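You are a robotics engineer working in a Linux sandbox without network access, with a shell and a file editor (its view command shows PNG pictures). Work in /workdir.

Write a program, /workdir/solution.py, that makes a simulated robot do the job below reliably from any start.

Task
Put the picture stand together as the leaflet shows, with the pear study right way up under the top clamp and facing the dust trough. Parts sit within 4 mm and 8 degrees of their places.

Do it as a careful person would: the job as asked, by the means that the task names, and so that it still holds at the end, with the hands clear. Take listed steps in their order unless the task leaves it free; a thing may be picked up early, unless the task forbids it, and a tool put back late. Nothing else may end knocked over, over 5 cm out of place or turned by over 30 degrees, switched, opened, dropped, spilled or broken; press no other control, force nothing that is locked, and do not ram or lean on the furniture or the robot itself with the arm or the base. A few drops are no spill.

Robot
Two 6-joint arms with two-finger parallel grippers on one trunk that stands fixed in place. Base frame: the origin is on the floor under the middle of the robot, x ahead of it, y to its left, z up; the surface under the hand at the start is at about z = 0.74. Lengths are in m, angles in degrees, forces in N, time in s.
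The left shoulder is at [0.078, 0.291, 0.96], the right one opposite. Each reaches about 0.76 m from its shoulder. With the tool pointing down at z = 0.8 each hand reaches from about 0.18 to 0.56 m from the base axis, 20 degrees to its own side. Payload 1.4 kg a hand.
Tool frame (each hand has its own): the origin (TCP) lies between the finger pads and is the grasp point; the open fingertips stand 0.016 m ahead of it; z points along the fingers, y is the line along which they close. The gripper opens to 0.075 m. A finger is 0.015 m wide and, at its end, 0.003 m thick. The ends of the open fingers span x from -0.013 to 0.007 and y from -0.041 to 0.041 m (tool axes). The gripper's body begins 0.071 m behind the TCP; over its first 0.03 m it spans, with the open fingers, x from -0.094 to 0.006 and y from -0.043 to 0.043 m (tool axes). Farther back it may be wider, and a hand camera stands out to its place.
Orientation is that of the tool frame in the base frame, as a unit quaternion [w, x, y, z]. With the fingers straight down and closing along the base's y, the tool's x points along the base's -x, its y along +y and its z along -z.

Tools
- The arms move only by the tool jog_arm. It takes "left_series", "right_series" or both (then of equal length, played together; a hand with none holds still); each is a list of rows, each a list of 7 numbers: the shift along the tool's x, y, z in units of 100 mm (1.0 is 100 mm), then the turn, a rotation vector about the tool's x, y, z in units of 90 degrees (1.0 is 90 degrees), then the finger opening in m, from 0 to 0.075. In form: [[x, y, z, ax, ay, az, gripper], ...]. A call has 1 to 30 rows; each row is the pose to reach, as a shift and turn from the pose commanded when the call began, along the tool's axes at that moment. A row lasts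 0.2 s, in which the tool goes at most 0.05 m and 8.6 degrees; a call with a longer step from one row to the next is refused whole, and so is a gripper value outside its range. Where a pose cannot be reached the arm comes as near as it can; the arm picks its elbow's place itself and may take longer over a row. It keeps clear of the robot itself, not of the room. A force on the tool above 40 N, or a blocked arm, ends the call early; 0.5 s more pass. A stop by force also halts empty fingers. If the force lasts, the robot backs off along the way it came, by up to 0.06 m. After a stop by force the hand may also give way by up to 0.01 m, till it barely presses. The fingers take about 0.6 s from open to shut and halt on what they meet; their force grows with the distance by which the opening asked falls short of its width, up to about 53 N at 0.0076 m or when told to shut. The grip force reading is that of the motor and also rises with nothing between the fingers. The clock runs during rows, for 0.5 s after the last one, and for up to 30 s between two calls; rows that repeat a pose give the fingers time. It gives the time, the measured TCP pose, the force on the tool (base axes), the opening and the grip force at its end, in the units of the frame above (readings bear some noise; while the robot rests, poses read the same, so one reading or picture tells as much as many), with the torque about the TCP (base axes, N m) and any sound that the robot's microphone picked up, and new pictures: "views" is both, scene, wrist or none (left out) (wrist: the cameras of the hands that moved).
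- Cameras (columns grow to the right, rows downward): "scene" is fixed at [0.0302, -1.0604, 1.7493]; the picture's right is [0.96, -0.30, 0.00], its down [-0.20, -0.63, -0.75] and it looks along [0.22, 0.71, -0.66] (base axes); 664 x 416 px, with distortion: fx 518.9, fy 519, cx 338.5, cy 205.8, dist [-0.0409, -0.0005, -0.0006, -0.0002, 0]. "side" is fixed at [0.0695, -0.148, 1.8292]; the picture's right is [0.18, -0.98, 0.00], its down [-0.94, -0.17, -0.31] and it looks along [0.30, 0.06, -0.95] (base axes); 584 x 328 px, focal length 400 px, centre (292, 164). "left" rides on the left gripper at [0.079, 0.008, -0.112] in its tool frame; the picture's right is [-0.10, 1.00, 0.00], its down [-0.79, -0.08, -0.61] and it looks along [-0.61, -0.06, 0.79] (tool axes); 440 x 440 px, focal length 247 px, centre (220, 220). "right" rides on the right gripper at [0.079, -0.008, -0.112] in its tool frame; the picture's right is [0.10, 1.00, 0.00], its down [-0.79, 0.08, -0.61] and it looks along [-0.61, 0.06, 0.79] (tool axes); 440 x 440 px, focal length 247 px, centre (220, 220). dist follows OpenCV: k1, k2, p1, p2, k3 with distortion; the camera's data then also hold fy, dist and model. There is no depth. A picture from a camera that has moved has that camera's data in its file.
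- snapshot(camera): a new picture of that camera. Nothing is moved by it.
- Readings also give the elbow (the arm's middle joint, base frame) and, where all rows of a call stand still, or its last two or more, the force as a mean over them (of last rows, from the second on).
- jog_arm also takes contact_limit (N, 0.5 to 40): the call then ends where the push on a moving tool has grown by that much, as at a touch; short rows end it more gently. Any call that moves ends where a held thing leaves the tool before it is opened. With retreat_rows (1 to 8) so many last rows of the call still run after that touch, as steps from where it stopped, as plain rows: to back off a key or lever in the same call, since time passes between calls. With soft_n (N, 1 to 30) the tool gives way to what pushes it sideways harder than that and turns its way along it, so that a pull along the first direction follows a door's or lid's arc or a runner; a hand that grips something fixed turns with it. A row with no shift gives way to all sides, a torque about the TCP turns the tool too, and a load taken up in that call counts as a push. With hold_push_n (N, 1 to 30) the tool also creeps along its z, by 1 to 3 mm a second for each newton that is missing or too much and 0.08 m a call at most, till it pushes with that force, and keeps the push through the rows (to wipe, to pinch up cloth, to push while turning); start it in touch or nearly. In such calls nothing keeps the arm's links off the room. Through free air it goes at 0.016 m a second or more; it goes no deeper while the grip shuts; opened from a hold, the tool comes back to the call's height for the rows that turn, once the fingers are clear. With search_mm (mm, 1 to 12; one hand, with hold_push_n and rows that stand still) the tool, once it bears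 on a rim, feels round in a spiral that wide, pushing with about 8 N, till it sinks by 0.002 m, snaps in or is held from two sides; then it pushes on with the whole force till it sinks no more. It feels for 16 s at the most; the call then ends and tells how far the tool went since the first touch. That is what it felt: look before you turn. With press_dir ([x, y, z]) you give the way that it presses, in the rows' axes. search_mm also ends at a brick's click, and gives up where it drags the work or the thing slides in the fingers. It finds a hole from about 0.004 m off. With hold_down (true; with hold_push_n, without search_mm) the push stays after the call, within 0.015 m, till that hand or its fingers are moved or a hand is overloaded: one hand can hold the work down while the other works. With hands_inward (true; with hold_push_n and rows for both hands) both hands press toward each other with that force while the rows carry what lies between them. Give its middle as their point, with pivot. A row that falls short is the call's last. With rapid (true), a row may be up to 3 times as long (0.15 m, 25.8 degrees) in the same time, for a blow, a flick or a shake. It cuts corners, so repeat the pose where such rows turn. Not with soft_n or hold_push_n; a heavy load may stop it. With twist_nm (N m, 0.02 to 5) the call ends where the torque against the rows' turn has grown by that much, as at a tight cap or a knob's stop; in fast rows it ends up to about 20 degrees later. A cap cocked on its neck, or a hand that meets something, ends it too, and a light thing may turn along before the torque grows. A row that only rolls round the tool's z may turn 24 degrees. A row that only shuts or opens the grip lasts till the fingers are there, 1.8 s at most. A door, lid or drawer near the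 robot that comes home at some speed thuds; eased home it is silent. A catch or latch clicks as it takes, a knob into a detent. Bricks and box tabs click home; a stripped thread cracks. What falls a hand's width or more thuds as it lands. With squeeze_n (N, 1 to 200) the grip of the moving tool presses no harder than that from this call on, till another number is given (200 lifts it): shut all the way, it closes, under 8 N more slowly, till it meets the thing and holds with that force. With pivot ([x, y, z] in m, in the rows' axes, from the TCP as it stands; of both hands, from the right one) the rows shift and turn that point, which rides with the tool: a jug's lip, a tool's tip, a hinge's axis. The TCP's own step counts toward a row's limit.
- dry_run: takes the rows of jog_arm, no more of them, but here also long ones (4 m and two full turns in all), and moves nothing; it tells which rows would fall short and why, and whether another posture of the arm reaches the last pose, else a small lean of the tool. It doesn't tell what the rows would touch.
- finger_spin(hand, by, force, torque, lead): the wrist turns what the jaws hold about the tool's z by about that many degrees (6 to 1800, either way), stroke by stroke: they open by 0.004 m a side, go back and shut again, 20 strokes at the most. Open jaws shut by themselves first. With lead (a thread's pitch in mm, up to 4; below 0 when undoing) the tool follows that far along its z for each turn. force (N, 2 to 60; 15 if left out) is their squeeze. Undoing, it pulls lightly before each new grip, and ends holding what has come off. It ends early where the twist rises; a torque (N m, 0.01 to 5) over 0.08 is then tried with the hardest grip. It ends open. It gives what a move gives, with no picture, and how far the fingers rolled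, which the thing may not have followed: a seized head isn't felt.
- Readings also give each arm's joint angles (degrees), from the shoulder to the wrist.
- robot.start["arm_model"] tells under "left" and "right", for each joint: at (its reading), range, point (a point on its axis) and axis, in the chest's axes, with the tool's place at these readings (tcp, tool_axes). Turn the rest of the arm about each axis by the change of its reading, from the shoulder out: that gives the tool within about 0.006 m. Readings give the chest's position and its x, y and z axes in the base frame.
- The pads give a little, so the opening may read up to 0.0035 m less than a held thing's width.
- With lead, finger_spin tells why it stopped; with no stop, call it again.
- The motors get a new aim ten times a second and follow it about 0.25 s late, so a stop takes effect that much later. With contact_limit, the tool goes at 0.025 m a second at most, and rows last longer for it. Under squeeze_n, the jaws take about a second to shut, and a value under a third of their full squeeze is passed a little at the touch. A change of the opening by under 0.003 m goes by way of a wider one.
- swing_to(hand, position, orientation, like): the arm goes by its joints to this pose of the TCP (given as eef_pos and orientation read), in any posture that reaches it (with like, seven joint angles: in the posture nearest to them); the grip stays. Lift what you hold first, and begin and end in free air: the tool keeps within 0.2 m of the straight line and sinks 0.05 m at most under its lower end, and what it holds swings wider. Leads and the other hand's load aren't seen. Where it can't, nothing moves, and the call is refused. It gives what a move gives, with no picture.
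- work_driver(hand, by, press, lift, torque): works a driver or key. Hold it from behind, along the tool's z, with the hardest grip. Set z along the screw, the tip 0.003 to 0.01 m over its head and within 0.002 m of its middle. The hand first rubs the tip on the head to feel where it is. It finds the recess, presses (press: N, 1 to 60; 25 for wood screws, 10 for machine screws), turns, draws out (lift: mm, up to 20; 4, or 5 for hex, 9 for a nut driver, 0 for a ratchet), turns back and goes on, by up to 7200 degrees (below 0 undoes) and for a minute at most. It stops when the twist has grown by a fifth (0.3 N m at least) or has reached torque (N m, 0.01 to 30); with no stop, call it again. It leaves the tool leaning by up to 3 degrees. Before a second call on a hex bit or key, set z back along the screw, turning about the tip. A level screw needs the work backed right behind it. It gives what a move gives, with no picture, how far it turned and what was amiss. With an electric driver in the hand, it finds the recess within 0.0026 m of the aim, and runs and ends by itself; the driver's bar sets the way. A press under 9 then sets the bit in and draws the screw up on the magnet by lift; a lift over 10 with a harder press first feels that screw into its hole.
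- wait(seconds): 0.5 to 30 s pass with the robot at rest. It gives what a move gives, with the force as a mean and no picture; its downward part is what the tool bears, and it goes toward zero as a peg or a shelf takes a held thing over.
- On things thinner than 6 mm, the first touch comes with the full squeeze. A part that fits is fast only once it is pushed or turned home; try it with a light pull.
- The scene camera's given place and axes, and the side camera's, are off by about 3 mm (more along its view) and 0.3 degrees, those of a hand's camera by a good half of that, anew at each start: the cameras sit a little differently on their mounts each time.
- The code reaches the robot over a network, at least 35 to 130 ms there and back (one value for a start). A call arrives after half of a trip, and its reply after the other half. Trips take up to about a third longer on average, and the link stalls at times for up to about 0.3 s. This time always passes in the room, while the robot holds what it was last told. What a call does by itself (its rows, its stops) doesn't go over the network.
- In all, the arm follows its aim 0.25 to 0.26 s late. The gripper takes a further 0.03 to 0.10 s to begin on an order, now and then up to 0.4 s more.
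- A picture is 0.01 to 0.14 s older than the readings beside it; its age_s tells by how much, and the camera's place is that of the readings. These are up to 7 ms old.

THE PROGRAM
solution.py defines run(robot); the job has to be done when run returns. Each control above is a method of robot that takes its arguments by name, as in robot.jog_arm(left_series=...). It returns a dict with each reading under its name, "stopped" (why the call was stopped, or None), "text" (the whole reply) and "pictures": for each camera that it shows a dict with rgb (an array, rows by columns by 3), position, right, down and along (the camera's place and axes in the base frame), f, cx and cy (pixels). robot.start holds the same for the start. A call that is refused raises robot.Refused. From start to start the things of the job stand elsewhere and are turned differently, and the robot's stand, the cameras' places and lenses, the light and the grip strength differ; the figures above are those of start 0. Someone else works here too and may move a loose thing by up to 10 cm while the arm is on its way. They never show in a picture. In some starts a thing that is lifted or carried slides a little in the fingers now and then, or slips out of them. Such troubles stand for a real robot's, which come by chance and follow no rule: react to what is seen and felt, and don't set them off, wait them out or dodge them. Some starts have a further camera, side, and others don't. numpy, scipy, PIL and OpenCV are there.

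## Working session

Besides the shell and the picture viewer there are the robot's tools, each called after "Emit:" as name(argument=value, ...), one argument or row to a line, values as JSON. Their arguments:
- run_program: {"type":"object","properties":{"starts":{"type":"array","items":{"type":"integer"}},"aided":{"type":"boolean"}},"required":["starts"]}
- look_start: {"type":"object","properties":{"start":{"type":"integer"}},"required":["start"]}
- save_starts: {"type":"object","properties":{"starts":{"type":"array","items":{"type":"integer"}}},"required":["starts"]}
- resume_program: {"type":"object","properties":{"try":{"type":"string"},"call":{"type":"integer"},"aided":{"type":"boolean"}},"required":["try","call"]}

Start 0 reads:
clock: 0.0
left_eef_pos: [0.2907, 0.1656, 1.0031]
left_orientation: [0.002, 0.004, 1.0, 0.003]
left_ft_force: [-0.1, 0.1, 0.8]
left_wrist_torque: [0.0, 0.01, -0.01]
left_gripper_width: 0.0752
left_grasp_force: 0.1
left_joint angles: [26.4, 7.5, 0.0, 91.3, 81.2, 90.4, 25.8]
left_elbow: [0.109, 0.2763, 1.2212]
right_eef_pos: [0.2642, -0.0584, 1.0036]
right_orientation: [-0.004, -0.006, 1.0, 0.003]
right_ft_force: [1.0, -0.8, -0.7]
right_wrist_torque: [0.03, 0.0, 0.01]
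right_gripper_width: 0.075
right_grasp_force: 0.1
right_joint angles: [44.0, 16.9, 0.0, 79.8, 83.3, 89.4, 43.3]
right_elbow: [0.1294, -0.2313, 1.212]
chest position: [-0.0001, 0.0002, 0.9599]
chest axes: [[1.0, 0.0, 0.0], [0.0, 1.0, 0.0], [0.0, 0.0, 1.0]]
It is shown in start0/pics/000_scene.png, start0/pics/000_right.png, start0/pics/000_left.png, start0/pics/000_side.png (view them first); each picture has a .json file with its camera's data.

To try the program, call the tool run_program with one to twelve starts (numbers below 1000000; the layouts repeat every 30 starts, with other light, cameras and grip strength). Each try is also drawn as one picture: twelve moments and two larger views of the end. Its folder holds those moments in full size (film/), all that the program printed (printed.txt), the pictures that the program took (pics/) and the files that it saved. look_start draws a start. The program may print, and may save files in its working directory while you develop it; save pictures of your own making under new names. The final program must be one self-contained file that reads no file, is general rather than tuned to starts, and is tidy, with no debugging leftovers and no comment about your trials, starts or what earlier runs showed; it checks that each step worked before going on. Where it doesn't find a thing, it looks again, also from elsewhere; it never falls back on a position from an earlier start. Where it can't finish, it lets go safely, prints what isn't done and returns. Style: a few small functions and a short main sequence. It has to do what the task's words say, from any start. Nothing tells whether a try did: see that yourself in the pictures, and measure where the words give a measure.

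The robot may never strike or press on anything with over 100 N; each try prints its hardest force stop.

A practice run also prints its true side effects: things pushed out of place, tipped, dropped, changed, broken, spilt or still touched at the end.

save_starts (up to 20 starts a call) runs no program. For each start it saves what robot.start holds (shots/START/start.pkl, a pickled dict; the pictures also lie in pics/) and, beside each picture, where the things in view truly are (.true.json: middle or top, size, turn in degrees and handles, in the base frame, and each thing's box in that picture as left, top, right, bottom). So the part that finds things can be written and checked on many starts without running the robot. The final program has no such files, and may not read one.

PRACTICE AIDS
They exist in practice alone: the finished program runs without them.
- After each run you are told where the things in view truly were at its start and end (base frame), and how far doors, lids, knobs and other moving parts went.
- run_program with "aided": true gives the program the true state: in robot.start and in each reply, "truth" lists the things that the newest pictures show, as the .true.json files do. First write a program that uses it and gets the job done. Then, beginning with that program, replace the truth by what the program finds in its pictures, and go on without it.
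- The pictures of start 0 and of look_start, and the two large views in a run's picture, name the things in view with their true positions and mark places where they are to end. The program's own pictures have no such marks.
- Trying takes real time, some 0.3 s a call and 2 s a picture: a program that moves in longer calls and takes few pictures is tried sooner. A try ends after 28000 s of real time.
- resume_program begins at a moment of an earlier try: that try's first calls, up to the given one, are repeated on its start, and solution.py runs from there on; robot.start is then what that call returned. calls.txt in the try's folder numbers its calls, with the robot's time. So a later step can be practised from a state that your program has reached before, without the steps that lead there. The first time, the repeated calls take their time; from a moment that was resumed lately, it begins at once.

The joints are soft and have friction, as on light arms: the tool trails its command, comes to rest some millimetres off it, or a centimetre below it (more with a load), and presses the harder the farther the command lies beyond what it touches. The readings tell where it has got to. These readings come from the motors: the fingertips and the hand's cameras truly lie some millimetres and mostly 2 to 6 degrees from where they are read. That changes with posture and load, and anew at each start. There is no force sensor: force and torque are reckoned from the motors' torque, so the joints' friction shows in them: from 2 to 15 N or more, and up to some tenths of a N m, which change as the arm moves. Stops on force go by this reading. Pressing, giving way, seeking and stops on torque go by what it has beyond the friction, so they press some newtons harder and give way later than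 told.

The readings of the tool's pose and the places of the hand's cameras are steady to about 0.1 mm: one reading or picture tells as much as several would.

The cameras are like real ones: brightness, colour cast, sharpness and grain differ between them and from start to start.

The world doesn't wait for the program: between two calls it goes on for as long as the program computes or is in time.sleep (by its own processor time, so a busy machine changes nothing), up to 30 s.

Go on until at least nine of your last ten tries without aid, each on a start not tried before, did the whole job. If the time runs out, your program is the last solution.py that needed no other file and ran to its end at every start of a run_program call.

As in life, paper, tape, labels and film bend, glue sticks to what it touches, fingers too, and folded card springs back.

```bash
cd /workdir; ls -laR . | head -60; for f in start0/pics/*.json; do echo $f; cat $f; echo; done; nproc; free -g
```

```text
.:
total 16
drwxr-xr-x  4 agent agent 4096 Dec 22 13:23 .
drwxr-xr-x 22 root  root  4096 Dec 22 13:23 ..
drwxr-xr-x  2 agent agent 4096 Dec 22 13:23 pics
drwxr-xr-x  3 agent agent 4096 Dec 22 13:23 start0

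./pics:
total 8
drwxr-xr-x 2 agent agent 4096 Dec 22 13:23 .
drwxr-xr-x 4 agent agent 4096 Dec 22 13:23 ..

./start0:
total 12
drwxr-xr-x 3 agent agent 4096 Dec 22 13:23 .
drwxr-xr-x 4 agent agent 4096 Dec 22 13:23 ..
drwxr-xr-x 2 agent agent 4096 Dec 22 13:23 pics

./start0/pics:
total 1132
drwxr-xr-x 2 agent agent   4096 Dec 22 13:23 .
drwxr-xr-x 3 agent agent   4096 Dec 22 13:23 ..
-rw-r--r-- 1 agent agent    195 Jan  1  1970 000_left.json
-rw-r--r-- 1 agent agent 237519 Jan  1  1970 000_left.png
-rw-r--r-- 1 agent agent    195 Jan  1  1970 000_right.json
-rw-r--r-- 1 agent agent 234614 Jan  1  1970 000_right.png
-rw-r--r-- 1 agent agent    279 Jan  1  1970 000_scene.json
-rw-r--r-- 1 agent agent 377029 Jan  1  1970 000_scene.png
-rw-r--r-- 1 agent agent    192 Jan  1  1970 000_side.json
-rw-r--r-- 1 agent agent 276626 Jan  1  1970 000_side.png
start0/pics/000_left.json
{"position": [0.211, 0.1737, 1.1144], "right": [0.1071, 0.9942, 0.0061], "down": [0.784, -0.0882, 0.6144], "along": [0.6114, -0.061, -0.7889], "f": 246.7, "cx": 220.0, "cy": 220.0, "age_s": 0.03}
start0/pics/000_right.json
{"position": [0.1877, -0.0678, 1.1171], "right": [-0.11, 0.9939, 0.008], "down": [0.7908, 0.0825, 0.6066], "along": [0.6022, 0.0731, -0.795], "f": 246.7, "cx": 220.0, "cy": 220.0, "age_s": 0.034}
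start0/pics/000_scene.json
{"position": [0.0302, -1.0604, 1.7493], "right": [0.9553, -0.2957, 0.0], "down": [-0.1965, -0.6347, -0.7474], "along": [0.221, 0.7139, -0.6644], "f": 518.9, "cx": 338.5, "cy": 205.8, "fy": 519.0, "dist": [-0.0409, -0.0005, -0.0006, -0.0002, 0], "model": "radial", "age_s": 0.087}
start0/pics/000_side.json
{"position": [0.0695, -0.148, 1.8292], "right": [0.1799, -0.9837, 0.0], "down": [-0.9365, -0.1713, -0.306], "along": [0.301, 0.055, -0.952], "f": 400.1, "cx": 292.0, "cy": 164.0, "age_s": 0.1}
2
               total        used        free      shared  buff/cache   available
Mem:               3           0           3           0           0           3
Swap:              0           0           0
```

View /workdir/start0/pics/000_scene.png

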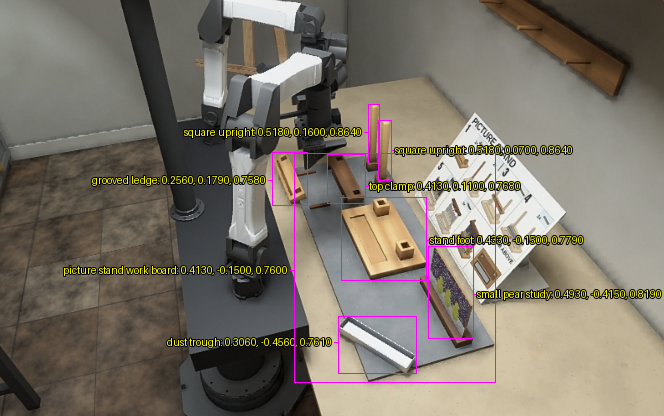

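View /workdir/start0/pics/000_right.png

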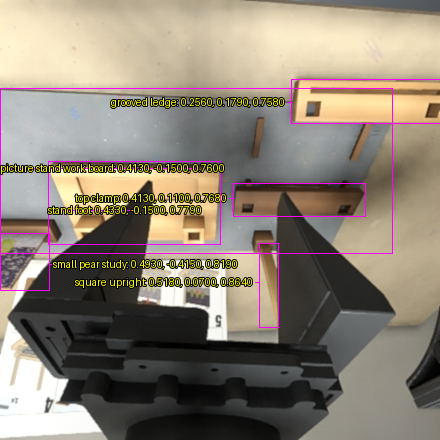

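View /workdir/start0/pics/000_left.png

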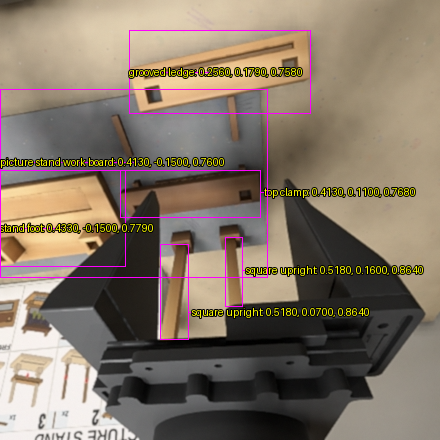

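View /workdir/start0/pics/000_side.png

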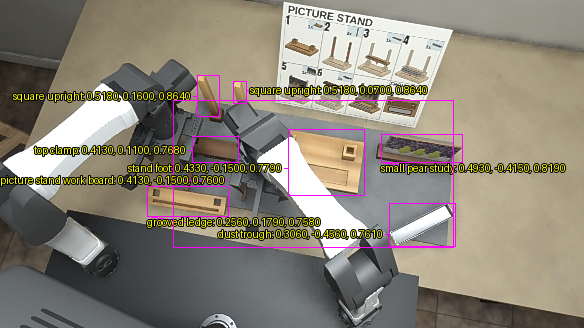

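Emit:
save_starts(
  starts=[0,1,2,3,4,5,6,7,8,9,10,11,12,13,14,15,16,17,18,19],
)

```text
shots/0: start.pkl, pics/000_scene.true.json, pics/000_right.true.json, pics/000_left.true.json, pics/000_side.true.json
shots/1: start.pkl, pics/000_scene.true.json, pics/000_right.true.json, pics/000_left.true.json, pics/000_side.true.json
shots/2: start.pkl, pics/000_scene.true.json, pics/000_right.true.json, pics/000_left.true.json, pics/000_side.true.json
shots/3: start.pkl, pics/000_scene.true.json, pics/000_right.true.json, pics/000_left.true.json, pics/000_side.true.json
shots/4: start.pkl, pics/000_scene.true.json, pics/000_right.true.json, pics/000_left.true.json, pics/000_side.true.json
shots/5: start.pkl, pics/000_scene.true.json, pics/000_right.true.json, pics/000_left.true.json, pics/000_side.true.json
shots/6: start.pkl, pics/000_scene.true.json, pics/000_right.true.json, pics/000_left.true.json, pics/000_side.true.json
shots/7: start.pkl, pics/000_scene.true.json, pics/000_right.true.json, pics/000_left.true.json, pics/000_side.true.json
shots/8: start.pkl, pics/000_scene.true.json, pics/000_right.true.json, pics/000_left.true.json, pics/000_side.true.json
shots/9: start.pkl, pics/000_scene.true.json, pics/000_right.true.json, pics/000_left.true.json, pics/000_side.true.json
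shots/10: start.pkl, pics/000_scene.true.json, pics/000_right.true.json, pics/000_left.true.json, pics/000_side.true.json
shots/11: start.pkl, pics/000_scene.true.json, pics/000_right.true.json, pics/000_left.true.json, pics/000_side.true.json
shots/12: start.pkl, pics/000_scene.true.json, pics/000_right.true.json, pics/000_left.true.json, pics/000_side.true.json
shots/13: start.pkl, pics/000_scene.true.json, pics/000_right.true.json, pics/000_left.true.json, pics/000_side.true.json
shots/14: start.pkl, pics/000_scene.true.json, pics/000_right.true.json, pics/000_left.true.json, pics/000_side.true.json
shots/15: start.pkl, pics/000_scene.true.json, pics/000_right.true.json, pics/000_left.true.json, pics/000_side.true.json
shots/16: start.pkl, pics/000_scene.true.json, pics/000_right.true.json, pics/000_left.true.json, pics/000_side.true.json
shots/17: start.pkl, pics/000_scene.true.json, pics/000_right.true.json, pics/000_left.true.json, pics/000_side.true.json
shots/18: start.pkl, pics/000_scene.true.json, pics/000_right.true.json, pics/000_left.true.json, pics/000_side.true.json
shots/19: start.pkl, pics/000_scene.true.json, pics/000_right.true.json, pics/000_left.true.json, pics/000_side.true.json
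```

Emit:
save_starts(
  starts=[20,21,22,23,24,25,26,27,28,29],
)

```text
shots/20: start.pkl, pics/000_scene.true.json, pics/000_right.true.json, pics/000_left.true.json, pics/000_side.true.json
shots/21: start.pkl, pics/000_scene.true.json, pics/000_right.true.json, pics/000_left.true.json, pics/000_side.true.json
shots/22: start.pkl, pics/000_scene.true.json, pics/000_right.true.json, pics/000_left.true.json, pics/000_side.true.json
shots/23: start.pkl, pics/000_scene.true.json, pics/000_right.true.json, pics/000_left.true.json, pics/000_side.true.json
shots/24: start.pkl, pics/000_scene.true.json, pics/000_right.true.json, pics/000_left.true.json, pics/000_side.true.json
shots/25: start.pkl, pics/000_scene.true.json, pics/000_right.true.json, pics/000_left.true.json, pics/000_side.true.json
shots/26: start.pkl, pics/000_scene.true.json, pics/000_right.true.json, pics/000_left.true.json, pics/000_side.true.json
shots/27: start.pkl, pics/000_scene.true.json, pics/000_right.true.json, pics/000_left.true.json, pics/000_side.true.json
shots/28: start.pkl, pics/000_scene.true.json, pics/000_right.true.json, pics/000_left.true.json, pics/000_side.true.json
shots/29: start.pkl, pics/000_scene.true.json, pics/000_right.true.json, pics/000_left.true.json, pics/000_side.true.json
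```

```bash
cd /workdir; ls shots/0/pics shots/1/pics; cat shots/0/pics/000_scene.true.json; echo; python3 -c "
import pickle
s=pickle.load(open('shots/0/start.pkl','rb'))
for k,v in s.items():
    if k=='pictures':
        for c,p in v.items(): print(c,{a:(b if a!='rgb' else b.shape) for a,b in p.items()})
    else: print(k,':',v)
"; python3 -V; pip list 2>/dev/null; which gcc g++ cc
```

```text
shots/0/pics:
000_left.json
000_left.png
000_left.true.json
000_right.json
000_right.png
000_right.true.json
000_scene.json
000_scene.png
000_scene.true.json
000_side.json
000_side.png
000_side.true.json

shots/1/pics:
000_left.json
000_left.png
000_left.true.json
000_right.json
000_right.png
000_right.true.json
000_scene.json
000_scene.png
000_scene.true.json
000_side.json
000_side.png
000_side.true.json
{"time_s": 0.0, "things": [{"name": "square upright", "centre": [0.518, 0.16, 0.864], "size": [0.018, 0.018, 0.22], "yaw": -90.0, "tilt": 0, "foot_top_z": [0.754, 0.974], "box": [368, 104, 379, 163]}, {"name": "square upright", "centre": [0.518, 0.07, 0.864], "size": [0.018, 0.018, 0.22], "yaw": -90.0, "tilt": 0, "foot_top_z": [0.754, 0.974], "box": [378, 120, 391, 180]}, {"name": "grooved ledge", "centre": [0.256, 0.179, 0.758], "size": [0.216, 0.05, 0.02], "yaw": -89.0, "tilt": 18, "foot_top_z": [0.74, 0.776], "box": [272, 152, 307, 205]}, {"name": "small pear study", "centre": [0.493, -0.415, 0.819], "size": [0.18, 0.005, 0.13], "yaw": -90.0, "tilt": 0, "foot_top_z": [0.754, 0.884], "box": [428, 246, 473, 338]}, {"name": "top clamp", "centre": [0.413, 0.11, 0.768], "size": [0.216, 0.05, 0.028], "yaw": -90.0, "tilt": 0, "foot_top_z": [0.754, 0.782], "box": [327, 154, 365, 203]}, {"name": "dust trough", "centre": [0.306, -0.456, 0.761], "size": [0.18, 0.04, 0.022], "yaw": -54.0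, "tilt": 0, "foot_top_z": [0.75, 0.772], "box": [338, 316, 416, 373]}, {"name": "stand foot", "centre": [0.433, -0.15, 0.779], "size": [0.25, 0.15, 0.058], "yaw": -90.0, "tilt": 0, "foot_top_z": [0.75, 0.808], "box": [341, 197, 426, 280]}, {"name": "picture stand work board", "centre": [0.413, -0.15, 0.76], "size": [0.76, 0.3, 0.04], "yaw": -90.0, "tilt": 0, "foot_top_z": [0.74, 0.78], "box": [294, 153, 495, 382]}]}
stopped : None
text : clock: 0.0
left_eef_pos: [0.2907, 0.1656, 1.0031]
left_orientation: [0.002, 0.004, 1.0, 0.003]
left_ft_force: [-0.1, 0.1, 0.8]
left_wrist_torque: [0.0, 0.01, -0.01]
left_gripper_width: 0.0752
left_grasp_force: 0.1
left_joint angles: [26.4, 7.5, 0.0, 91.3, 81.2, 90.4, 25.8]
left_elbow: [0.109, 0.2763, 1.2212]
right_eef_pos: [0.2642, -0.0584, 1.0036]
right_orientation: [-0.004, -0.006, 1.0, 0.003]
right_ft_force: [1.0, -0.8, -0.7]
right_wrist_torque: [0.03, 0.0, 0.01]
right_gripper_width: 0.075
right_grasp_force: 0.1
right_joint angles: [44.0, 16.9, 0.0, 79.8, 83.3, 89.4, 43.3]
right_elbow: [0.1294, -0.2313, 1.212]
chest position: [-0.0001, 0.0002, 0.9599]
chest axes: [[1.0, 0.0, 0.0], [0.0, 1.0, 0.0], [0.0, 0.0, 1.0]]
clock : 0.0
left_eef_pos : [0.2907, 0.1656, 1.0031]
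left_orientation : [0.002, 0.004, 1.0, 0.003]
left_ft_force : [-0.1, 0.1, 0.8]
left_wrist_torque : [0.0, 0.01, -0.01]
left_gripper_width : 0.0752
left_grasp_force : 0.1
left_joint angles : [26.4, 7.5, 0.0, 91.3, 81.2, 90.4, 25.8]
left_elbow : [0.109, 0.2763, 1.2212]
right_eef_pos : [0.2642, -0.0584, 1.0036]
right_orientation : [-0.004, -0.006, 1.0, 0.003]
right_ft_force : [1.0, -0.8, -0.7]
right_wrist_torque : [0.03, 0.0, 0.01]
right_gripper_width : 0.075
right_grasp_force : 0.1
right_joint angles : [44.0, 16.9, 0.0, 79.8, 83.3, 89.4, 43.3]
right_elbow : [0.1294, -0.2313, 1.212]
chest position : [-0.0001, 0.0002, 0.9599]
chest axes : [[1.0, 0.0, 0.0], [0.0, 1.0, 0.0], [0.0, 0.0, 1.0]]
scene {'position': array([ 0.0302, -1.0604,  1.7493]), 'right': array([ 0.9553, -0.2957,  0.    ]), 'down': array([-0.1965, -0.6347, -0.7474]), 'along': array([ 0.221 ,  0.7139, -0.6644]), 'f': 518.9, 'cx': 338.5, 'cy': 205.8, 'fy': 519.0, 'dist': array([-0.0409, -0.0005, -0.0006, -0.0002,  0.    ]), 'model': 'radial', 'age_s': 0.087, 'rgb': (416, 664, 3)}
right {'position': array([ 0.1877, -0.0678,  1.1171]), 'right': array([-0.11  ,  0.9939,  0.008 ]), 'down': array([0.7908, 0.0825, 0.6066]), 'along': array([ 0.6022,  0.0731, -0.795 ]), 'f': 246.7, 'cx': 220.0, 'cy': 220.0, 'age_s': 0.034, 'rgb': (440, 440, 3)}
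left {'position': array([0.211 , 0.1737, 1.1144]), 'right': array([0.1071, 0.9942, 0.0061]), 'down': array([ 0.784 , -0.0882,  0.6144]), 'along': array([ 0.6114, -0.061 , -0.7889]), 'f': 246.7, 'cx': 220.0, 'cy': 220.0, 'age_s': 0.03, 'rgb': (440, 440, 3)}
side {'position': array([ 0.0695, -0.148 ,  1.8292]), 'right': array([ 0.1799, -0.9837,  0.    ]), 'down': array([-0.9365, -0.1713, -0.306 ]), 'along': array([ 0.301,  0.055, -0.952]), 'f': 400.1, 'cx': 292.0, 'cy': 164.0, 'age_s': 0.1, 'rgb': (328, 584, 3)}
arm_model : {'left': {'at': [26.36, 7.54, 0.0, 91.26, 81.21, 90.38, 25.81], 'range': [[-148.0, 173.0], [-88.0, 118.0], [0.0, 0.0], [2.0, 175.0], [-88.0, 88.0], [2.0, 178.0], [-118.0, 118.0]], 'point': [[0.06, 0.3, -0.0409], [0.0779, 0.2911, 0.0], [0.0779, 0.2911, 0.0], [0.1089, 0.2757, 0.2617], [0.3341, 0.1641, 0.2835], [0.3695, 0.1466, 0.2095], [0.3342, 0.1644, 0.1742]], 'axis': [[0.0, 0.0, -1.0], [0.444, 0.896, 0.0], [0.0, 0.0, 0.0], [0.444, 0.896, 0.0], [0.444, 0.896, 0.0], [0.896, -0.444, -0.0001], [-0.0028, -0.0059, 1.0]], 'slides': [False, False, False, False, False, False, False], 'tcp': [0.2906, 0.1656, 0.0431], 'tool_axes': [[-1.0, 0.0096, -0.0028], [0.0095, 0.9999, 0.006], [0.0028, 0.0059, -1.0]]}, 'right': {'at': [44.02, 16.89, 0.0, 79.85, 83.31, 89.35, 43.28], 'range': [[-148.0, 173.0], [-88.0, 118.0], [0.0, 0.0], [2.0, 175.0], [-88.0, 88.0], [2.0, 178.0], [-118.0, 118.0]], 'point': [[0.06, -0.3, -0.0409], [0.0744, -0.2861, 0.0], [0.0744, -0.2861, 0.0], [0.1295, -0.2328, 0.2526], [0.3096, -0.0588, 0.2834], [0.338, -0.0314, 0.2094], [0.3092, -0.0586, 0.1741]], 'axis': [[0.0, 0.0, 1.0], [-0.6948, 0.7192, 0.0], [0.0, 0.0, 0.0], [-0.6948, 0.7192, 0.0], [-0.6948, 0.7192, 0.0], [-0.7192, -0.6948, 0.001], [-0.0085, 0.0074, -0.9999]], 'slides': [False, False, False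, False, False, False, False], 'tcp': [0.2641, -0.0582, 0.0435], 'tool_axes': [[-0.9999, -0.0128, 0.0084], [-0.0128, 0.9999, 0.0075], [-0.0085, 0.0074, -0.9999]]}}
Python 3.13.15which: no gcc in (/usr/local/sbin:/usr/local/bin:/usr/sbin:/usr/bin:/sbin:/bin)
which: no g++ in (/usr/local/sbin:/usr/local/bin:/usr/sbin:/usr/bin:/sbin:/bin)
which: no cc in (/usr/local/sbin:/usr/local/bin:/usr/sbin:/usr/bin:/sbin:/bin)
```

```bash
cd /workdir; python3 -c "
import numpy, scipy, cv2, PIL
print(numpy.__version__, scipy.__version__, cv2.__version__, PIL.__version__)
import importlib
for m in ['matplotlib','sklearn','torch','numba','mujoco','skimage']:
    print(m, importlib.util.find_spec(m) is not None)
"
python3 -c "
import json,glob,pickle
for s in range(30):
    th={}
    for f in glob.glob(f'shots/{s}/pics/*.true.json'):
        for t in json.load(open(f))['things']:
            th[(t['name'],tuple(t['centre']))]=t
    st=pickle.load(open(f'shots/{s}/start.pkl','rb'))
    print('==',s,list(st['pictures']),st['left_eef_pos'],st['right_eef_pos'],st['chest position'], st['pictures']['scene']['position'])
    if s<8:
      for k in sorted(th):
        t=th[k];print('  ',t['name'][:14],t['centre'],t['size'],t['yaw'],t['tilt'],t['foot_top_z'])
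"
```

```text
2.3.5 1.16.1 4.12.0 12.3.0
matplotlib False
sklearn False
torch False
numba False
mujoco True
skimage False
== 0 ['scene', 'right', 'left', 'side'] [0.2907, 0.1656, 1.0031] [0.2642, -0.0584, 1.0036] [-0.0001, 0.0002, 0.9599] [ 0.0302 -1.0604  1.7493]
   dust trough [0.306, -0.456, 0.761] [0.18, 0.04, 0.022] -54.0 0 [0.75, 0.772]
   grooved ledge [0.256, 0.179, 0.758] [0.216, 0.05, 0.02] -89.0 18 [0.74, 0.776]
   picture stand  [0.413, -0.15, 0.76] [0.76, 0.3, 0.04] -90.0 0 [0.74, 0.78]
   small pear stu [0.493, -0.415, 0.819] [0.18, 0.005, 0.13] -90.0 0 [0.754, 0.884]
   square upright [0.518, 0.07, 0.864] [0.018, 0.018, 0.22] -90.0 0 [0.754, 0.974]
   square upright [0.518, 0.16, 0.864] [0.018, 0.018, 0.22] -90.0 0 [0.754, 0.974]
   stand foot [0.433, -0.15, 0.779] [0.25, 0.15, 0.058] -90.0 0 [0.75, 0.808]
   top clamp [0.413, 0.11, 0.768] [0.216, 0.05, 0.028] -90.0 0 [0.754, 0.782]
== 1 ['scene', 'right', 'left', 'side'] [0.2793, 0.1825, 1.0034] [0.2624, -0.07, 1.0031] [-0.0001, -0.0, 0.9598] [ 0.1032 -0.7922  1.4531]
   dust trough [0.336, -0.344, 0.761] [0.18, 0.04, 0.022] 103.0 0 [0.75, 0.772]
   grooved ledge [0.298, 0.011, 0.757] [0.216, 0.05, 0.02] 93.0 13 [0.74, 0.774]
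   picture stand  [0.463, -0.15, 0.76] [0.76, 0.3, 0.04] -90.0 0 [0.74, 0.78]
   small pear stu [0.543, -0.415, 0.819] [0.18, 0.005, 0.13] -90.0 0 [0.754, 0.884]
   square upright [0.568, 0.07, 0.864] [0.018, 0.018, 0.22] -90.0 0 [0.754, 0.974]
   square upright [0.568, 0.16, 0.864] [0.018, 0.018, 0.22] -90.0 0 [0.754, 0.974]
   stand foot [0.483, -0.15, 0.779] [0.25, 0.15, 0.058] -90.0 0 [0.75, 0.808]
   top clamp [0.473, 0.222, 0.764] [0.216, 0.05, 0.028] 178.0 28 [0.74, 0.788]
== 2 ['scene', 'right', 'left', 'side'] [0.2609, 0.4612, 0.9998] [0.26, -0.0863, 1.0035] [-0.0002, -0.0002, 0.9601] [ 0.0454 -0.84    1.4685]
   dust trough [0.429, -0.433, 0.761] [0.18, 0.04, 0.022] 78.0 0 [0.75, 0.772]
   grooved ledge [0.327, 0.03, 0.766] [0.216, 0.05, 0.02] -86.0 22 [0.745, 0.788]
   picture stand  [0.463, -0.2, 0.76] [0.76, 0.3, 0.04] -90.0 0 [0.74, 0.78]
   small pear stu [0.543, -0.465, 0.819] [0.18, 0.005, 0.13] -90.0 0 [0.754, 0.884]
   square upright [0.568, 0.02, 0.864] [0.018, 0.018, 0.22] -90.0 0 [0.754, 0.974]
   square upright [0.568, 0.11, 0.864] [0.018, 0.018, 0.22] -90.0 0 [0.754, 0.974]
   stand foot [0.483, -0.2, 0.779] [0.25, 0.15, 0.058] -90.0 0 [0.75, 0.808]
   top clamp [0.463, 0.06, 0.768] [0.216, 0.05, 0.028] -90.0 0 [0.754, 0.782]
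== 3 ['scene', 'right', 'left', 'side'] [0.2865, 0.2701, 1.0021] [0.2662, -0.046, 1.0035] [0.0, -0.0, 0.9599] [0.3327 0.6149 1.5403]
   dust trough [0.386, -0.335, 0.761] [0.18, 0.04, 0.022] 150.0 0 [0.75, 0.772]
   grooved ledge [0.38, 0.226, 0.767] [0.216, 0.05, 0.02] -110.0 4 [0.75, 0.785]
   picture stand  [0.463, -0.1, 0.76] [0.76, 0.3, 0.04] -90.0 0 [0.74, 0.78]
   small pear stu [0.543, -0.365, 0.819] [0.18, 0.005, 0.13] -90.0 0 [0.754, 0.884]
   square upright [0.568, 0.12, 0.864] [0.018, 0.018, 0.22] -90.0 0 [0.754, 0.974]
   square upright [0.568, 0.21, 0.864] [0.018, 0.018, 0.22] -90.0 0 [0.754, 0.974]
   stand foot [0.483, -0.1, 0.779] [0.25, 0.15, 0.058] -90.0 0 [0.75, 0.808]
   top clamp [0.496, 0.244, 0.768] [0.216, 0.05, 0.028] 95.0 9 [0.75, 0.785]
== 4 ['scene', 'right', 'left', 'side'] [0.3072, 0.123, 1.005] [0.253, -0.0998, 1.003] [0.0, -0.0001, 0.9601] [ 0.0065 -0.9922  1.7919]
   dust trough [0.276, -0.446, 0.761] [0.18, 0.04, 0.022] 83.0 0 [0.75, 0.772]
   grooved ledge [0.276, 0.019, 0.766] [0.216, 0.05, 0.02] -70.0 13 [0.74, 0.792]
   picture stand  [0.413, -0.2, 0.76] [0.76, 0.3, 0.04] -90.0 0 [0.74, 0.78]
   small pear stu [0.493, -0.465, 0.819] [0.18, 0.005, 0.13] -90.0 0 [0.754, 0.884]
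   square upright [0.518, 0.02, 0.864] [0.018, 0.018, 0.22] -90.0 0 [0.754, 0.974]
   square upright [0.518, 0.11, 0.864] [0.018, 0.018, 0.22] -90.0 0 [0.754, 0.974]
   stand foot [0.433, -0.2, 0.779] [0.25, 0.15, 0.058] -90.0 0 [0.75, 0.808]
   top clamp [0.413, 0.06, 0.768] [0.216, 0.05, 0.028] -90.0 0 [0.754, 0.782]
== 5 ['scene', 'right', 'left', 'side'] [0.3253, 0.2263, 1.0031] [0.2692, -0.0261, 1.0045] [0.0001, -0.0, 0.9599] [ 0.1175 -0.651   1.5828]
   dust trough [0.3, -0.229, 0.761] [0.18, 0.04, 0.022] -89.0 0 [0.75, 0.772]
   grooved ledge [0.289, 0.16, 0.765] [0.216, 0.05, 0.02] -61.0 3 [0.75, 0.779]
   picture stand  [0.413, -0.1, 0.76] [0.76, 0.3, 0.04] -90.0 0 [0.74, 0.78]
   small pear stu [0.493, -0.365, 0.819] [0.18, 0.005, 0.13] -90.0 0 [0.754, 0.884]
   square upright [0.518, 0.12, 0.864] [0.018, 0.018, 0.22] -90.0 0 [0.754, 0.974]
   square upright [0.518, 0.21, 0.864] [0.018, 0.018, 0.22] -90.0 0 [0.754, 0.974]
   stand foot [0.433, -0.1, 0.779] [0.25, 0.15, 0.058] -90.0 0 [0.75, 0.808]
   top clamp [0.451, 0.25, 0.767] [0.216, 0.05, 0.028] 80.0 8 [0.75, 0.784]
== 6 ['scene', 'right', 'left', 'side'] [0.2858, 0.1706, 1.0035] [0.3022, -0.1322, 1.0035] [-0.0001, -0.0, 0.9599] [ 0.0718 -0.8249  1.3586]
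   dust trough [0.324, -0.357, 0.761] [0.18, 0.04, 0.022] 94.0 0 [0.75, 0.772]
   grooved ledge [0.325, 0.044, 0.765] [0.216, 0.05, 0.02] 98.0 22 [0.741, 0.79]
   picture stand  [0.463, -0.15, 0.76] [0.76, 0.3, 0.04] -90.0 0 [0.74, 0.78]
   small pear stu [0.543, -0.415, 0.819] [0.18, 0.005, 0.13] -90.0 0 [0.754, 0.884]
   square upright [0.568, 0.07, 0.864] [0.018, 0.018, 0.22] -90.0 0 [0.754, 0.974]
   square upright [0.568, 0.16, 0.864] [0.018, 0.018, 0.22] -90.0 0 [0.754, 0.974]
   stand foot [0.483, -0.15, 0.779] [0.25, 0.15, 0.058] -90.0 0 [0.75, 0.808]
   top clamp [0.463, 0.11, 0.768] [0.216, 0.05, 0.028] -90.0 0 [0.754, 0.782]
== 7 ['scene', 'right', 'left', 'side'] [0.279, 0.1818, 1.0315] [0.2557, -0.0916, 1.003] [0.0, -0.0001, 0.96] [ 0.1675 -0.7341  1.5376]
   dust trough [0.353, -0.418, 0.761] [0.18, 0.04, 0.022] 81.0 0 [0.75, 0.772]
   grooved ledge [0.363, 0.11, 0.768] [0.216, 0.05, 0.02] -90.0 0 [0.758, 0.778]
   picture stand  [0.463, -0.15, 0.76] [0.76, 0.3, 0.04] -90.0 0 [0.74, 0.78]
   small pear stu [0.543, -0.415, 0.819] [0.18, 0.005, 0.13] -90.0 0 [0.754, 0.884]
   square upright [0.568, 0.07, 0.864] [0.018, 0.018, 0.22] -90.0 0 [0.754, 0.974]
   square upright [0.568, 0.16, 0.864] [0.018, 0.018, 0.22] -90.0 0 [0.754, 0.974]
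   stand foot [0.483, -0.15, 0.779] [0.25, 0.15, 0.058] -90.0 0 [0.75, 0.808]
   top clamp [0.463, 0.11, 0.768] [0.216, 0.05, 0.028] -90.0 0 [0.754, 0.782]
== 8 ['scene', 'right', 'left', 'side'] [0.2988, 0.2609, 1.0312] [0.2956, -0.4047, 0.9991] [0.0, 0.0, 0.96] [0.5239 0.5149 1.5604]
== 9 ['scene', 'right', 'left', 'side'] [0.3021, 0.253, 1.0033] [0.2889, -0.418, 1.0001] [-0.0001, -0.0001, 0.96] [ 0.632  -0.6056  1.5712]
== 10 ['scene', 'right', 'left', 'side'] [0.2574, 0.0963, 1.0033] [0.2409, -0.4932, 1.0023] [0.0, -0.0001, 0.9599] [ 0.6406 -0.7645  1.6217]
== 11 ['scene', 'right', 'left', 'side'] [0.2986, 0.1464, 1.0266] [0.2608, -0.0842, 1.0037] [-0.0, 0.0001, 0.9601] [ 0.0364 -0.7929  1.4888]
== 12 ['scene', 'right', 'left', 'side'] [0.3253, 0.3053, 1.0032] [0.2954, -0.4047, 1.0011] [-0.0, 0.0, 0.9598] [-0.3083 -0.5957  1.8115]
== 13 ['scene', 'right', 'left', 'side'] [0.2879, 0.1672, 1.0032] [0.2592, -0.0817, 1.0029] [-0.0001, -0.0001, 0.9599] [ 0.2129 -0.787   1.5528]
== 14 ['scene', 'right', 'left', 'side'] [0.3174, 0.2352, 1.0032] [0.2649, -0.0545, 1.003] [-0.0, 0.0, 0.9599] [0.698  0.5701 1.37  ]
== 15 ['scene', 'right', 'left', 'side'] [0.2534, 0.0939, 1.0052] [0.2457, -0.4782, 1.001] [-0.0001, -0.0002, 0.96] [-0.5452 -1.533   2.3254]
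== 16 ['scene', 'right', 'left', 'side'] [0.3124, 0.2408, 1.0024] [0.2664, -0.0463, 1.0037] [0.0, 0.0, 0.96] [ 0.2037 -0.7694  1.4487]
== 17 ['scene', 'right', 'left', 'side'] [0.3265, 0.2252, 1.0031] [0.2891, -0.4172, 1.0009] [-0.0002, -0.0002, 0.9599] [-0.1662 -0.5969  1.9801]
== 18 ['scene', 'right', 'left', 'side'] [0.2801, 0.184, 1.0028] [0.2548, -0.0941, 1.0028] [0.0, -0.0, 0.96] [ 0.2182 -0.8842  1.3635]
== 19 ['scene', 'right', 'left', 'side'] [0.3039, 0.1366, 1.0042] [0.259, -0.0817, 1.0034] [-0.0002, 0.0001, 0.9599] [ 0.2892 -0.8921  1.5187]
== 20 ['scene', 'right', 'left', 'side'] [0.2836, 0.1737, 1.0029] [0.2554, -0.0902, 1.0041] [0.0001, -0.0001, 0.9601] [ 0.2096 -0.8396  1.4872]
== 21 ['scene', 'right', 'left', 'side'] [0.2851, 0.4242, 1.0022] [0.2337, -0.5, 1.0012] [-0.0002, 0.0, 0.9599] [0.1329 0.4536 1.7848]
== 22 ['scene', 'right', 'left', 'side'] [0.3039, 0.1361, 1.0036] [0.2807, -0.4422, 1.0007] [-0.0, 0.0, 0.9601] [ 0.7128 -0.904   1.8552]
== 23 ['scene', 'right', 'left', 'side'] [0.2951, 0.1512, 1.0036] [0.2615, -0.0749, 1.003] [-0.0, 0.0001, 0.9601] [-0.0909  0.8112  2.235 ]
== 24 ['scene', 'right', 'left', 'side'] [0.2933, 0.1556, 1.0039] [0.2739, -0.4506, 1.0007] [0.0001, 0.0001, 0.96] [ 0.6454 -0.8663  1.4193]
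== 25 ['scene', 'right', 'left', 'side'] [0.2836, 0.1761, 1.0031] [0.2642, -0.0601, 1.0035] [-0.0001, -0.0001, 0.96] [ 0.0531 -0.9673  1.8221]
== 26 ['scene', 'right', 'left', 'side'] [0.3287, 0.3125, 1.0033] [0.2959, -0.4033, 1.0005] [0.0001, 0.0001, 0.9599] [0.5887 1.2315 1.912 ]
== 27 ['scene', 'right', 'left', 'side'] [0.2899, 0.2705, 1.0028] [0.2675, -0.0269, 1.0041] [0.0003, -0.0001, 0.9601] [ 0.1355 -0.6755  1.5724]
== 28 ['scene', 'right', 'left', 'side'] [0.2915, 0.3034, 1.0033] [0.3101, -0.3729, 1.0017] [-0.0, 0.0, 0.9597] [-0.5674 -0.5567  2.1908]
== 29 ['scene', 'right', 'left', 'side'] [0.3001, 0.1449, 1.0039] [0.2834, -0.4347, 0.9994] [0.0, 0.0001, 0.96] [ 0.1693 -0.6382  1.6638]
```

```bash
cd /workdir; python3 -c "
import json,glob,pickle
for s in range(30):
    th={}
    for f in glob.glob(f'shots/{s}/pics/*.true.json'):
        for t in json.load(open(f))['things']:
            th[t['name']]=t
    b=th['picture stand work board']['centre']
    def d(n):
        t=th.get(n)
        if not t: return n+' none'
        return '%s (%.3f %.3f %.3f) y%.0f t%d'%(n.split()[-1],*t['centre'],t['yaw'],t['tilt'])
    print(s,b[:2],th['picture stand work board']['yaw'],d('grooved ledge'),d('top clamp'),d('dust trough'), [n for n in th if n not in ('grooved ledge','top clamp','dust trough','picture stand work board','square upright','stand foot','small pear study')], [round(x,3) for x in (th['small pear study']['centre'][0]-b[0],th['small pear study']['centre'][1]-b[1],th['small pear study']['yaw'],th['stand foot']['centre'][0]-b[0],th['stand foot']['centre'][1]-b[1],th['stand foot']['yaw'])])
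"
python3 -c "
import cv2,numpy as np
ims=[cv2.imread(f'/workdir/shots/{s}/pics/000_side.png') for s in (1,3,7,8,9,14)]
ims=[cv2.resize(i,(800,int(800*i.shape[0]/i.shape[1])),interpolation=cv2.INTER_CUBIC) for i in ims]
H=max(i.shape[0] for i in ims)
ims=[cv2.copyMakeBorder(i,0,H-i.shape[0],0,0,0) for i in ims]
cv2.imwrite('/workdir/pics/m1.png',np.vstack([np.hstack(ims[k:k+2]) for k in (0,2,4)]))
"
```

```text
0 [0.413, -0.15] -90.0 ledge (0.256 0.179 0.758) y-89 t18 clamp (0.413 0.110 0.768) y-90 t0 trough (0.306 -0.456 0.761) y-54 t0 [] [0.08, -0.265, -90.0, 0.02, 0.0, -90.0]
1 [0.463, -0.15] -90.0 ledge (0.298 0.011 0.757) y93 t13 clamp (0.473 0.222 0.764) y178 t28 trough (0.336 -0.344 0.761) y103 t0 [] [0.08, -0.265, -90.0, 0.02, 0.0, -90.0]
2 [0.463, -0.2] -90.0 ledge (0.327 0.030 0.766) y-86 t22 clamp (0.463 0.060 0.768) y-90 t0 trough (0.429 -0.433 0.761) y78 t0 [] [0.08, -0.265, -90.0, 0.02, 0.0, -90.0]
3 [0.463, -0.1] -90.0 ledge (0.380 0.226 0.767) y-110 t4 clamp (0.496 0.244 0.768) y95 t9 trough (0.386 -0.335 0.761) y150 t0 [] [0.08, -0.265, -90.0, 0.02, 0.0, -90.0]
4 [0.413, -0.2] -90.0 ledge (0.276 0.019 0.766) y-70 t13 clamp (0.413 0.060 0.768) y-90 t0 trough (0.276 -0.446 0.761) y83 t0 [] [0.08, -0.265, -90.0, 0.02, 0.0, -90.0]
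5 [0.413, -0.1] -90.0 ledge (0.289 0.160 0.765) y-61 t3 clamp (0.451 0.250 0.767) y80 t8 trough (0.300 -0.229 0.761) y-89 t0 [] [0.08, -0.265, -90.0, 0.02, 0.0, -90.0]
6 [0.463, -0.15] -90.0 ledge (0.325 0.044 0.765) y98 t22 clamp (0.463 0.110 0.768) y-90 t0 trough (0.324 -0.357 0.761) y94 t0 [] [0.08, -0.265, -90.0, 0.02, 0.0, -90.0]
7 [0.463, -0.15] -90.0 ledge (0.363 0.110 0.768) y-90 t0 clamp (0.463 0.110 0.768) y-90 t0 trough (0.353 -0.418 0.761) y81 t0 [] [0.08, -0.265, -90.0, 0.02, 0.0, -90.0]
8 [0.413, -0.1] -90.0 ledge (0.239 0.153 0.756) y-87 t11 clamp (0.413 0.160 0.768) y-90 t0 trough (0.310 -0.415 0.761) y-113 t0 [] [0.08, -0.265, -90.0, 0.02, 0.0, -90.0]
9 [0.413, -0.1] -90.0 ledge (0.262 0.063 0.761) y-83 t19 clamp (0.413 0.160 0.768) y-90 t0 trough (0.296 -0.348 0.761) y-35 t0 [] [0.08, -0.265, -90.0, 0.02, 0.0, -90.0]
10 [0.413, -0.25] -90.0 ledge (0.295 -0.049 0.767) y-85 t4 clamp (0.413 0.010 0.768) y-90 t0 trough (0.372 -0.568 0.761) y-113 t0 [] [0.08, -0.265, -90.0, 0.02, 0.0, -90.0]
11 [0.413, -0.2] -90.0 ledge (0.322 0.101 0.766) y82 t3 clamp (0.443 0.102 0.766) y81 t2 trough (0.346 -0.445 0.761) y-25 t0 [] [0.08, -0.265, -90.0, 0.02, 0.0, -90.0]
12 [0.413, -0.1] -90.0 ledge (0.349 0.189 0.767) y-91 t16 clamp (0.413 0.160 0.768) y-90 t0 trough (0.309 -0.358 0.761) y-172 t0 [] [0.08, -0.265, -90.0, 0.02, 0.0, -90.0]
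13 [0.463, -0.2] -90.0 ledge (0.348 0.099 0.766) y103 t3 clamp (0.463 0.060 0.768) y-90 t0 trough (0.298 -0.411 0.758) y-97 t13 [] [0.08, -0.265, -90.0, 0.02, 0.0, -90.0]
14 [0.413, -0.15] -90.0 ledge (0.313 0.110 0.768) y-90 t0 clamp (0.413 0.110 0.768) y-90 t0 trough (0.281 -0.268 0.761) y-93 t0 [] [0.08, -0.265, -90.0, 0.02, 0.0, -90.0]
15 [0.463, -0.25] -90.0 ledge (0.363 0.010 0.768) y-90 t0 clamp (0.463 0.010 0.768) y-90 t0 trough (0.385 -0.484 0.761) y-46 t0 [] [0.08, -0.265, -90.0, 0.02, 0.0, -90.0]
16 [0.413, -0.05] -90.0 ledge (0.258 -0.029 0.759) y-82 t13 clamp (0.413 0.210 0.768) y-90 t0 trough (0.306 -0.330 0.761) y74 t0 [] [0.08, -0.265, -90.0, 0.02, 0.0, -90.0]
17 [0.463, -0.1] -90.0 ledge (0.334 0.118 0.766) y-69 t3 clamp (0.463 0.160 0.768) y-90 t0 trough (0.401 -0.442 0.761) y147 t0 [] [0.08, -0.265, -90.0, 0.02, 0.0, -90.0]
18 [0.413, -0.15] -90.0 ledge (0.279 0.025 0.767) y96 t22 clamp (0.413 0.110 0.768) y-90 t0 trough (0.313 -0.340 0.761) y-88 t0 [] [0.08, -0.265, -90.0, 0.02, 0.0, -90.0]
19 [0.413, -0.2] -90.0 ledge (0.285 0.099 0.766) y87 t3 clamp (0.413 0.060 0.768) y-90 t0 trough (0.317 -0.536 0.761) y-30 t0 [] [0.08, -0.265, -90.0, 0.02, 0.0, -90.0]
20 [0.463, -0.2] -90.0 ledge (0.382 0.171 0.765) y83 t8 clamp (0.463 0.060 0.768) y-90 t0 trough (0.352 -0.378 0.761) y-87 t0 [] [0.08, -0.265, -90.0, 0.02, 0.0, -90.0]
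21 [0.413, -0.25] -90.0 ledge (0.245 -0.102 0.756) y90 t14 clamp (0.413 0.010 0.768) y-90 t0 trough (0.293 -0.576 0.761) y-115 t0 [] [0.08, -0.265, -90.0, 0.02, 0.0, -90.0]
22 [0.413, -0.15] -90.0 ledge (0.251 0.062 0.758) y83 t12 clamp (0.413 0.110 0.768) y-90 t0 trough (0.270 -0.462 0.761) y98 t0 [] [0.08, -0.265, -90.0, 0.02, 0.0, -90.0]
23 [0.463, -0.2] -90.0 ledge (0.358 0.150 0.767) y112 t9 clamp (0.526 0.186 0.762) y-94 t25 trough (0.361 -0.362 0.761) y-1 t0 [] [0.08, -0.265, -90.0, 0.02, 0.0, -90.0]
24 [0.413, -0.2] -90.0 ledge (0.286 0.136 0.768) y98 t0 clamp (0.413 0.060 0.768) y-90 t0 trough (0.380 -0.469 0.761) y-90 t0 [] [0.08, -0.265, -90.0, 0.02, 0.0, -90.0]
25 [0.463, -0.15] -90.0 ledge (0.319 0.128 0.763) y94 t22 clamp (0.442 0.123 0.768) y-90 t0 trough (0.368 -0.466 0.761) y-137 t0 [] [0.08, -0.265, -90.0, 0.02, 0.0, -90.0]
26 [0.413, -0.1] -90.0 ledge (0.267 0.177 0.764) y72 t11 clamp (0.413 0.160 0.768) y-90 t0 trough (0.368 -0.425 0.761) y69 t0 [] [0.08, -0.265, -90.0, 0.02, 0.0, -90.0]
27 [0.463, -0.1] -90.0 ledge (0.353 0.197 0.766) y-85 t3 clamp (0.463 0.160 0.768) y-90 t0 trough (0.323 -0.399 0.761) y113 t0 [] [0.08, -0.265, -90.0, 0.02, 0.0, -90.0]
28 [0.413, -0.05] -90.0 ledge (0.307 0.224 0.768) y-100 t0 clamp (0.448 0.291 0.767) y93 t8 trough (0.316 -0.326 0.761) y124 t0 [] [0.08, -0.265, -90.0, 0.02, 0.0, -90.0]
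29 [0.413, -0.15] -90.0 ledge (0.313 0.110 0.768) y-90 t0 clamp (0.413 0.110 0.768) y-90 t0 trough (0.354 -0.498 0.761) y-13 t0 [] [0.08, -0.265, -90.0, 0.02, 0.0, -90.0]
```

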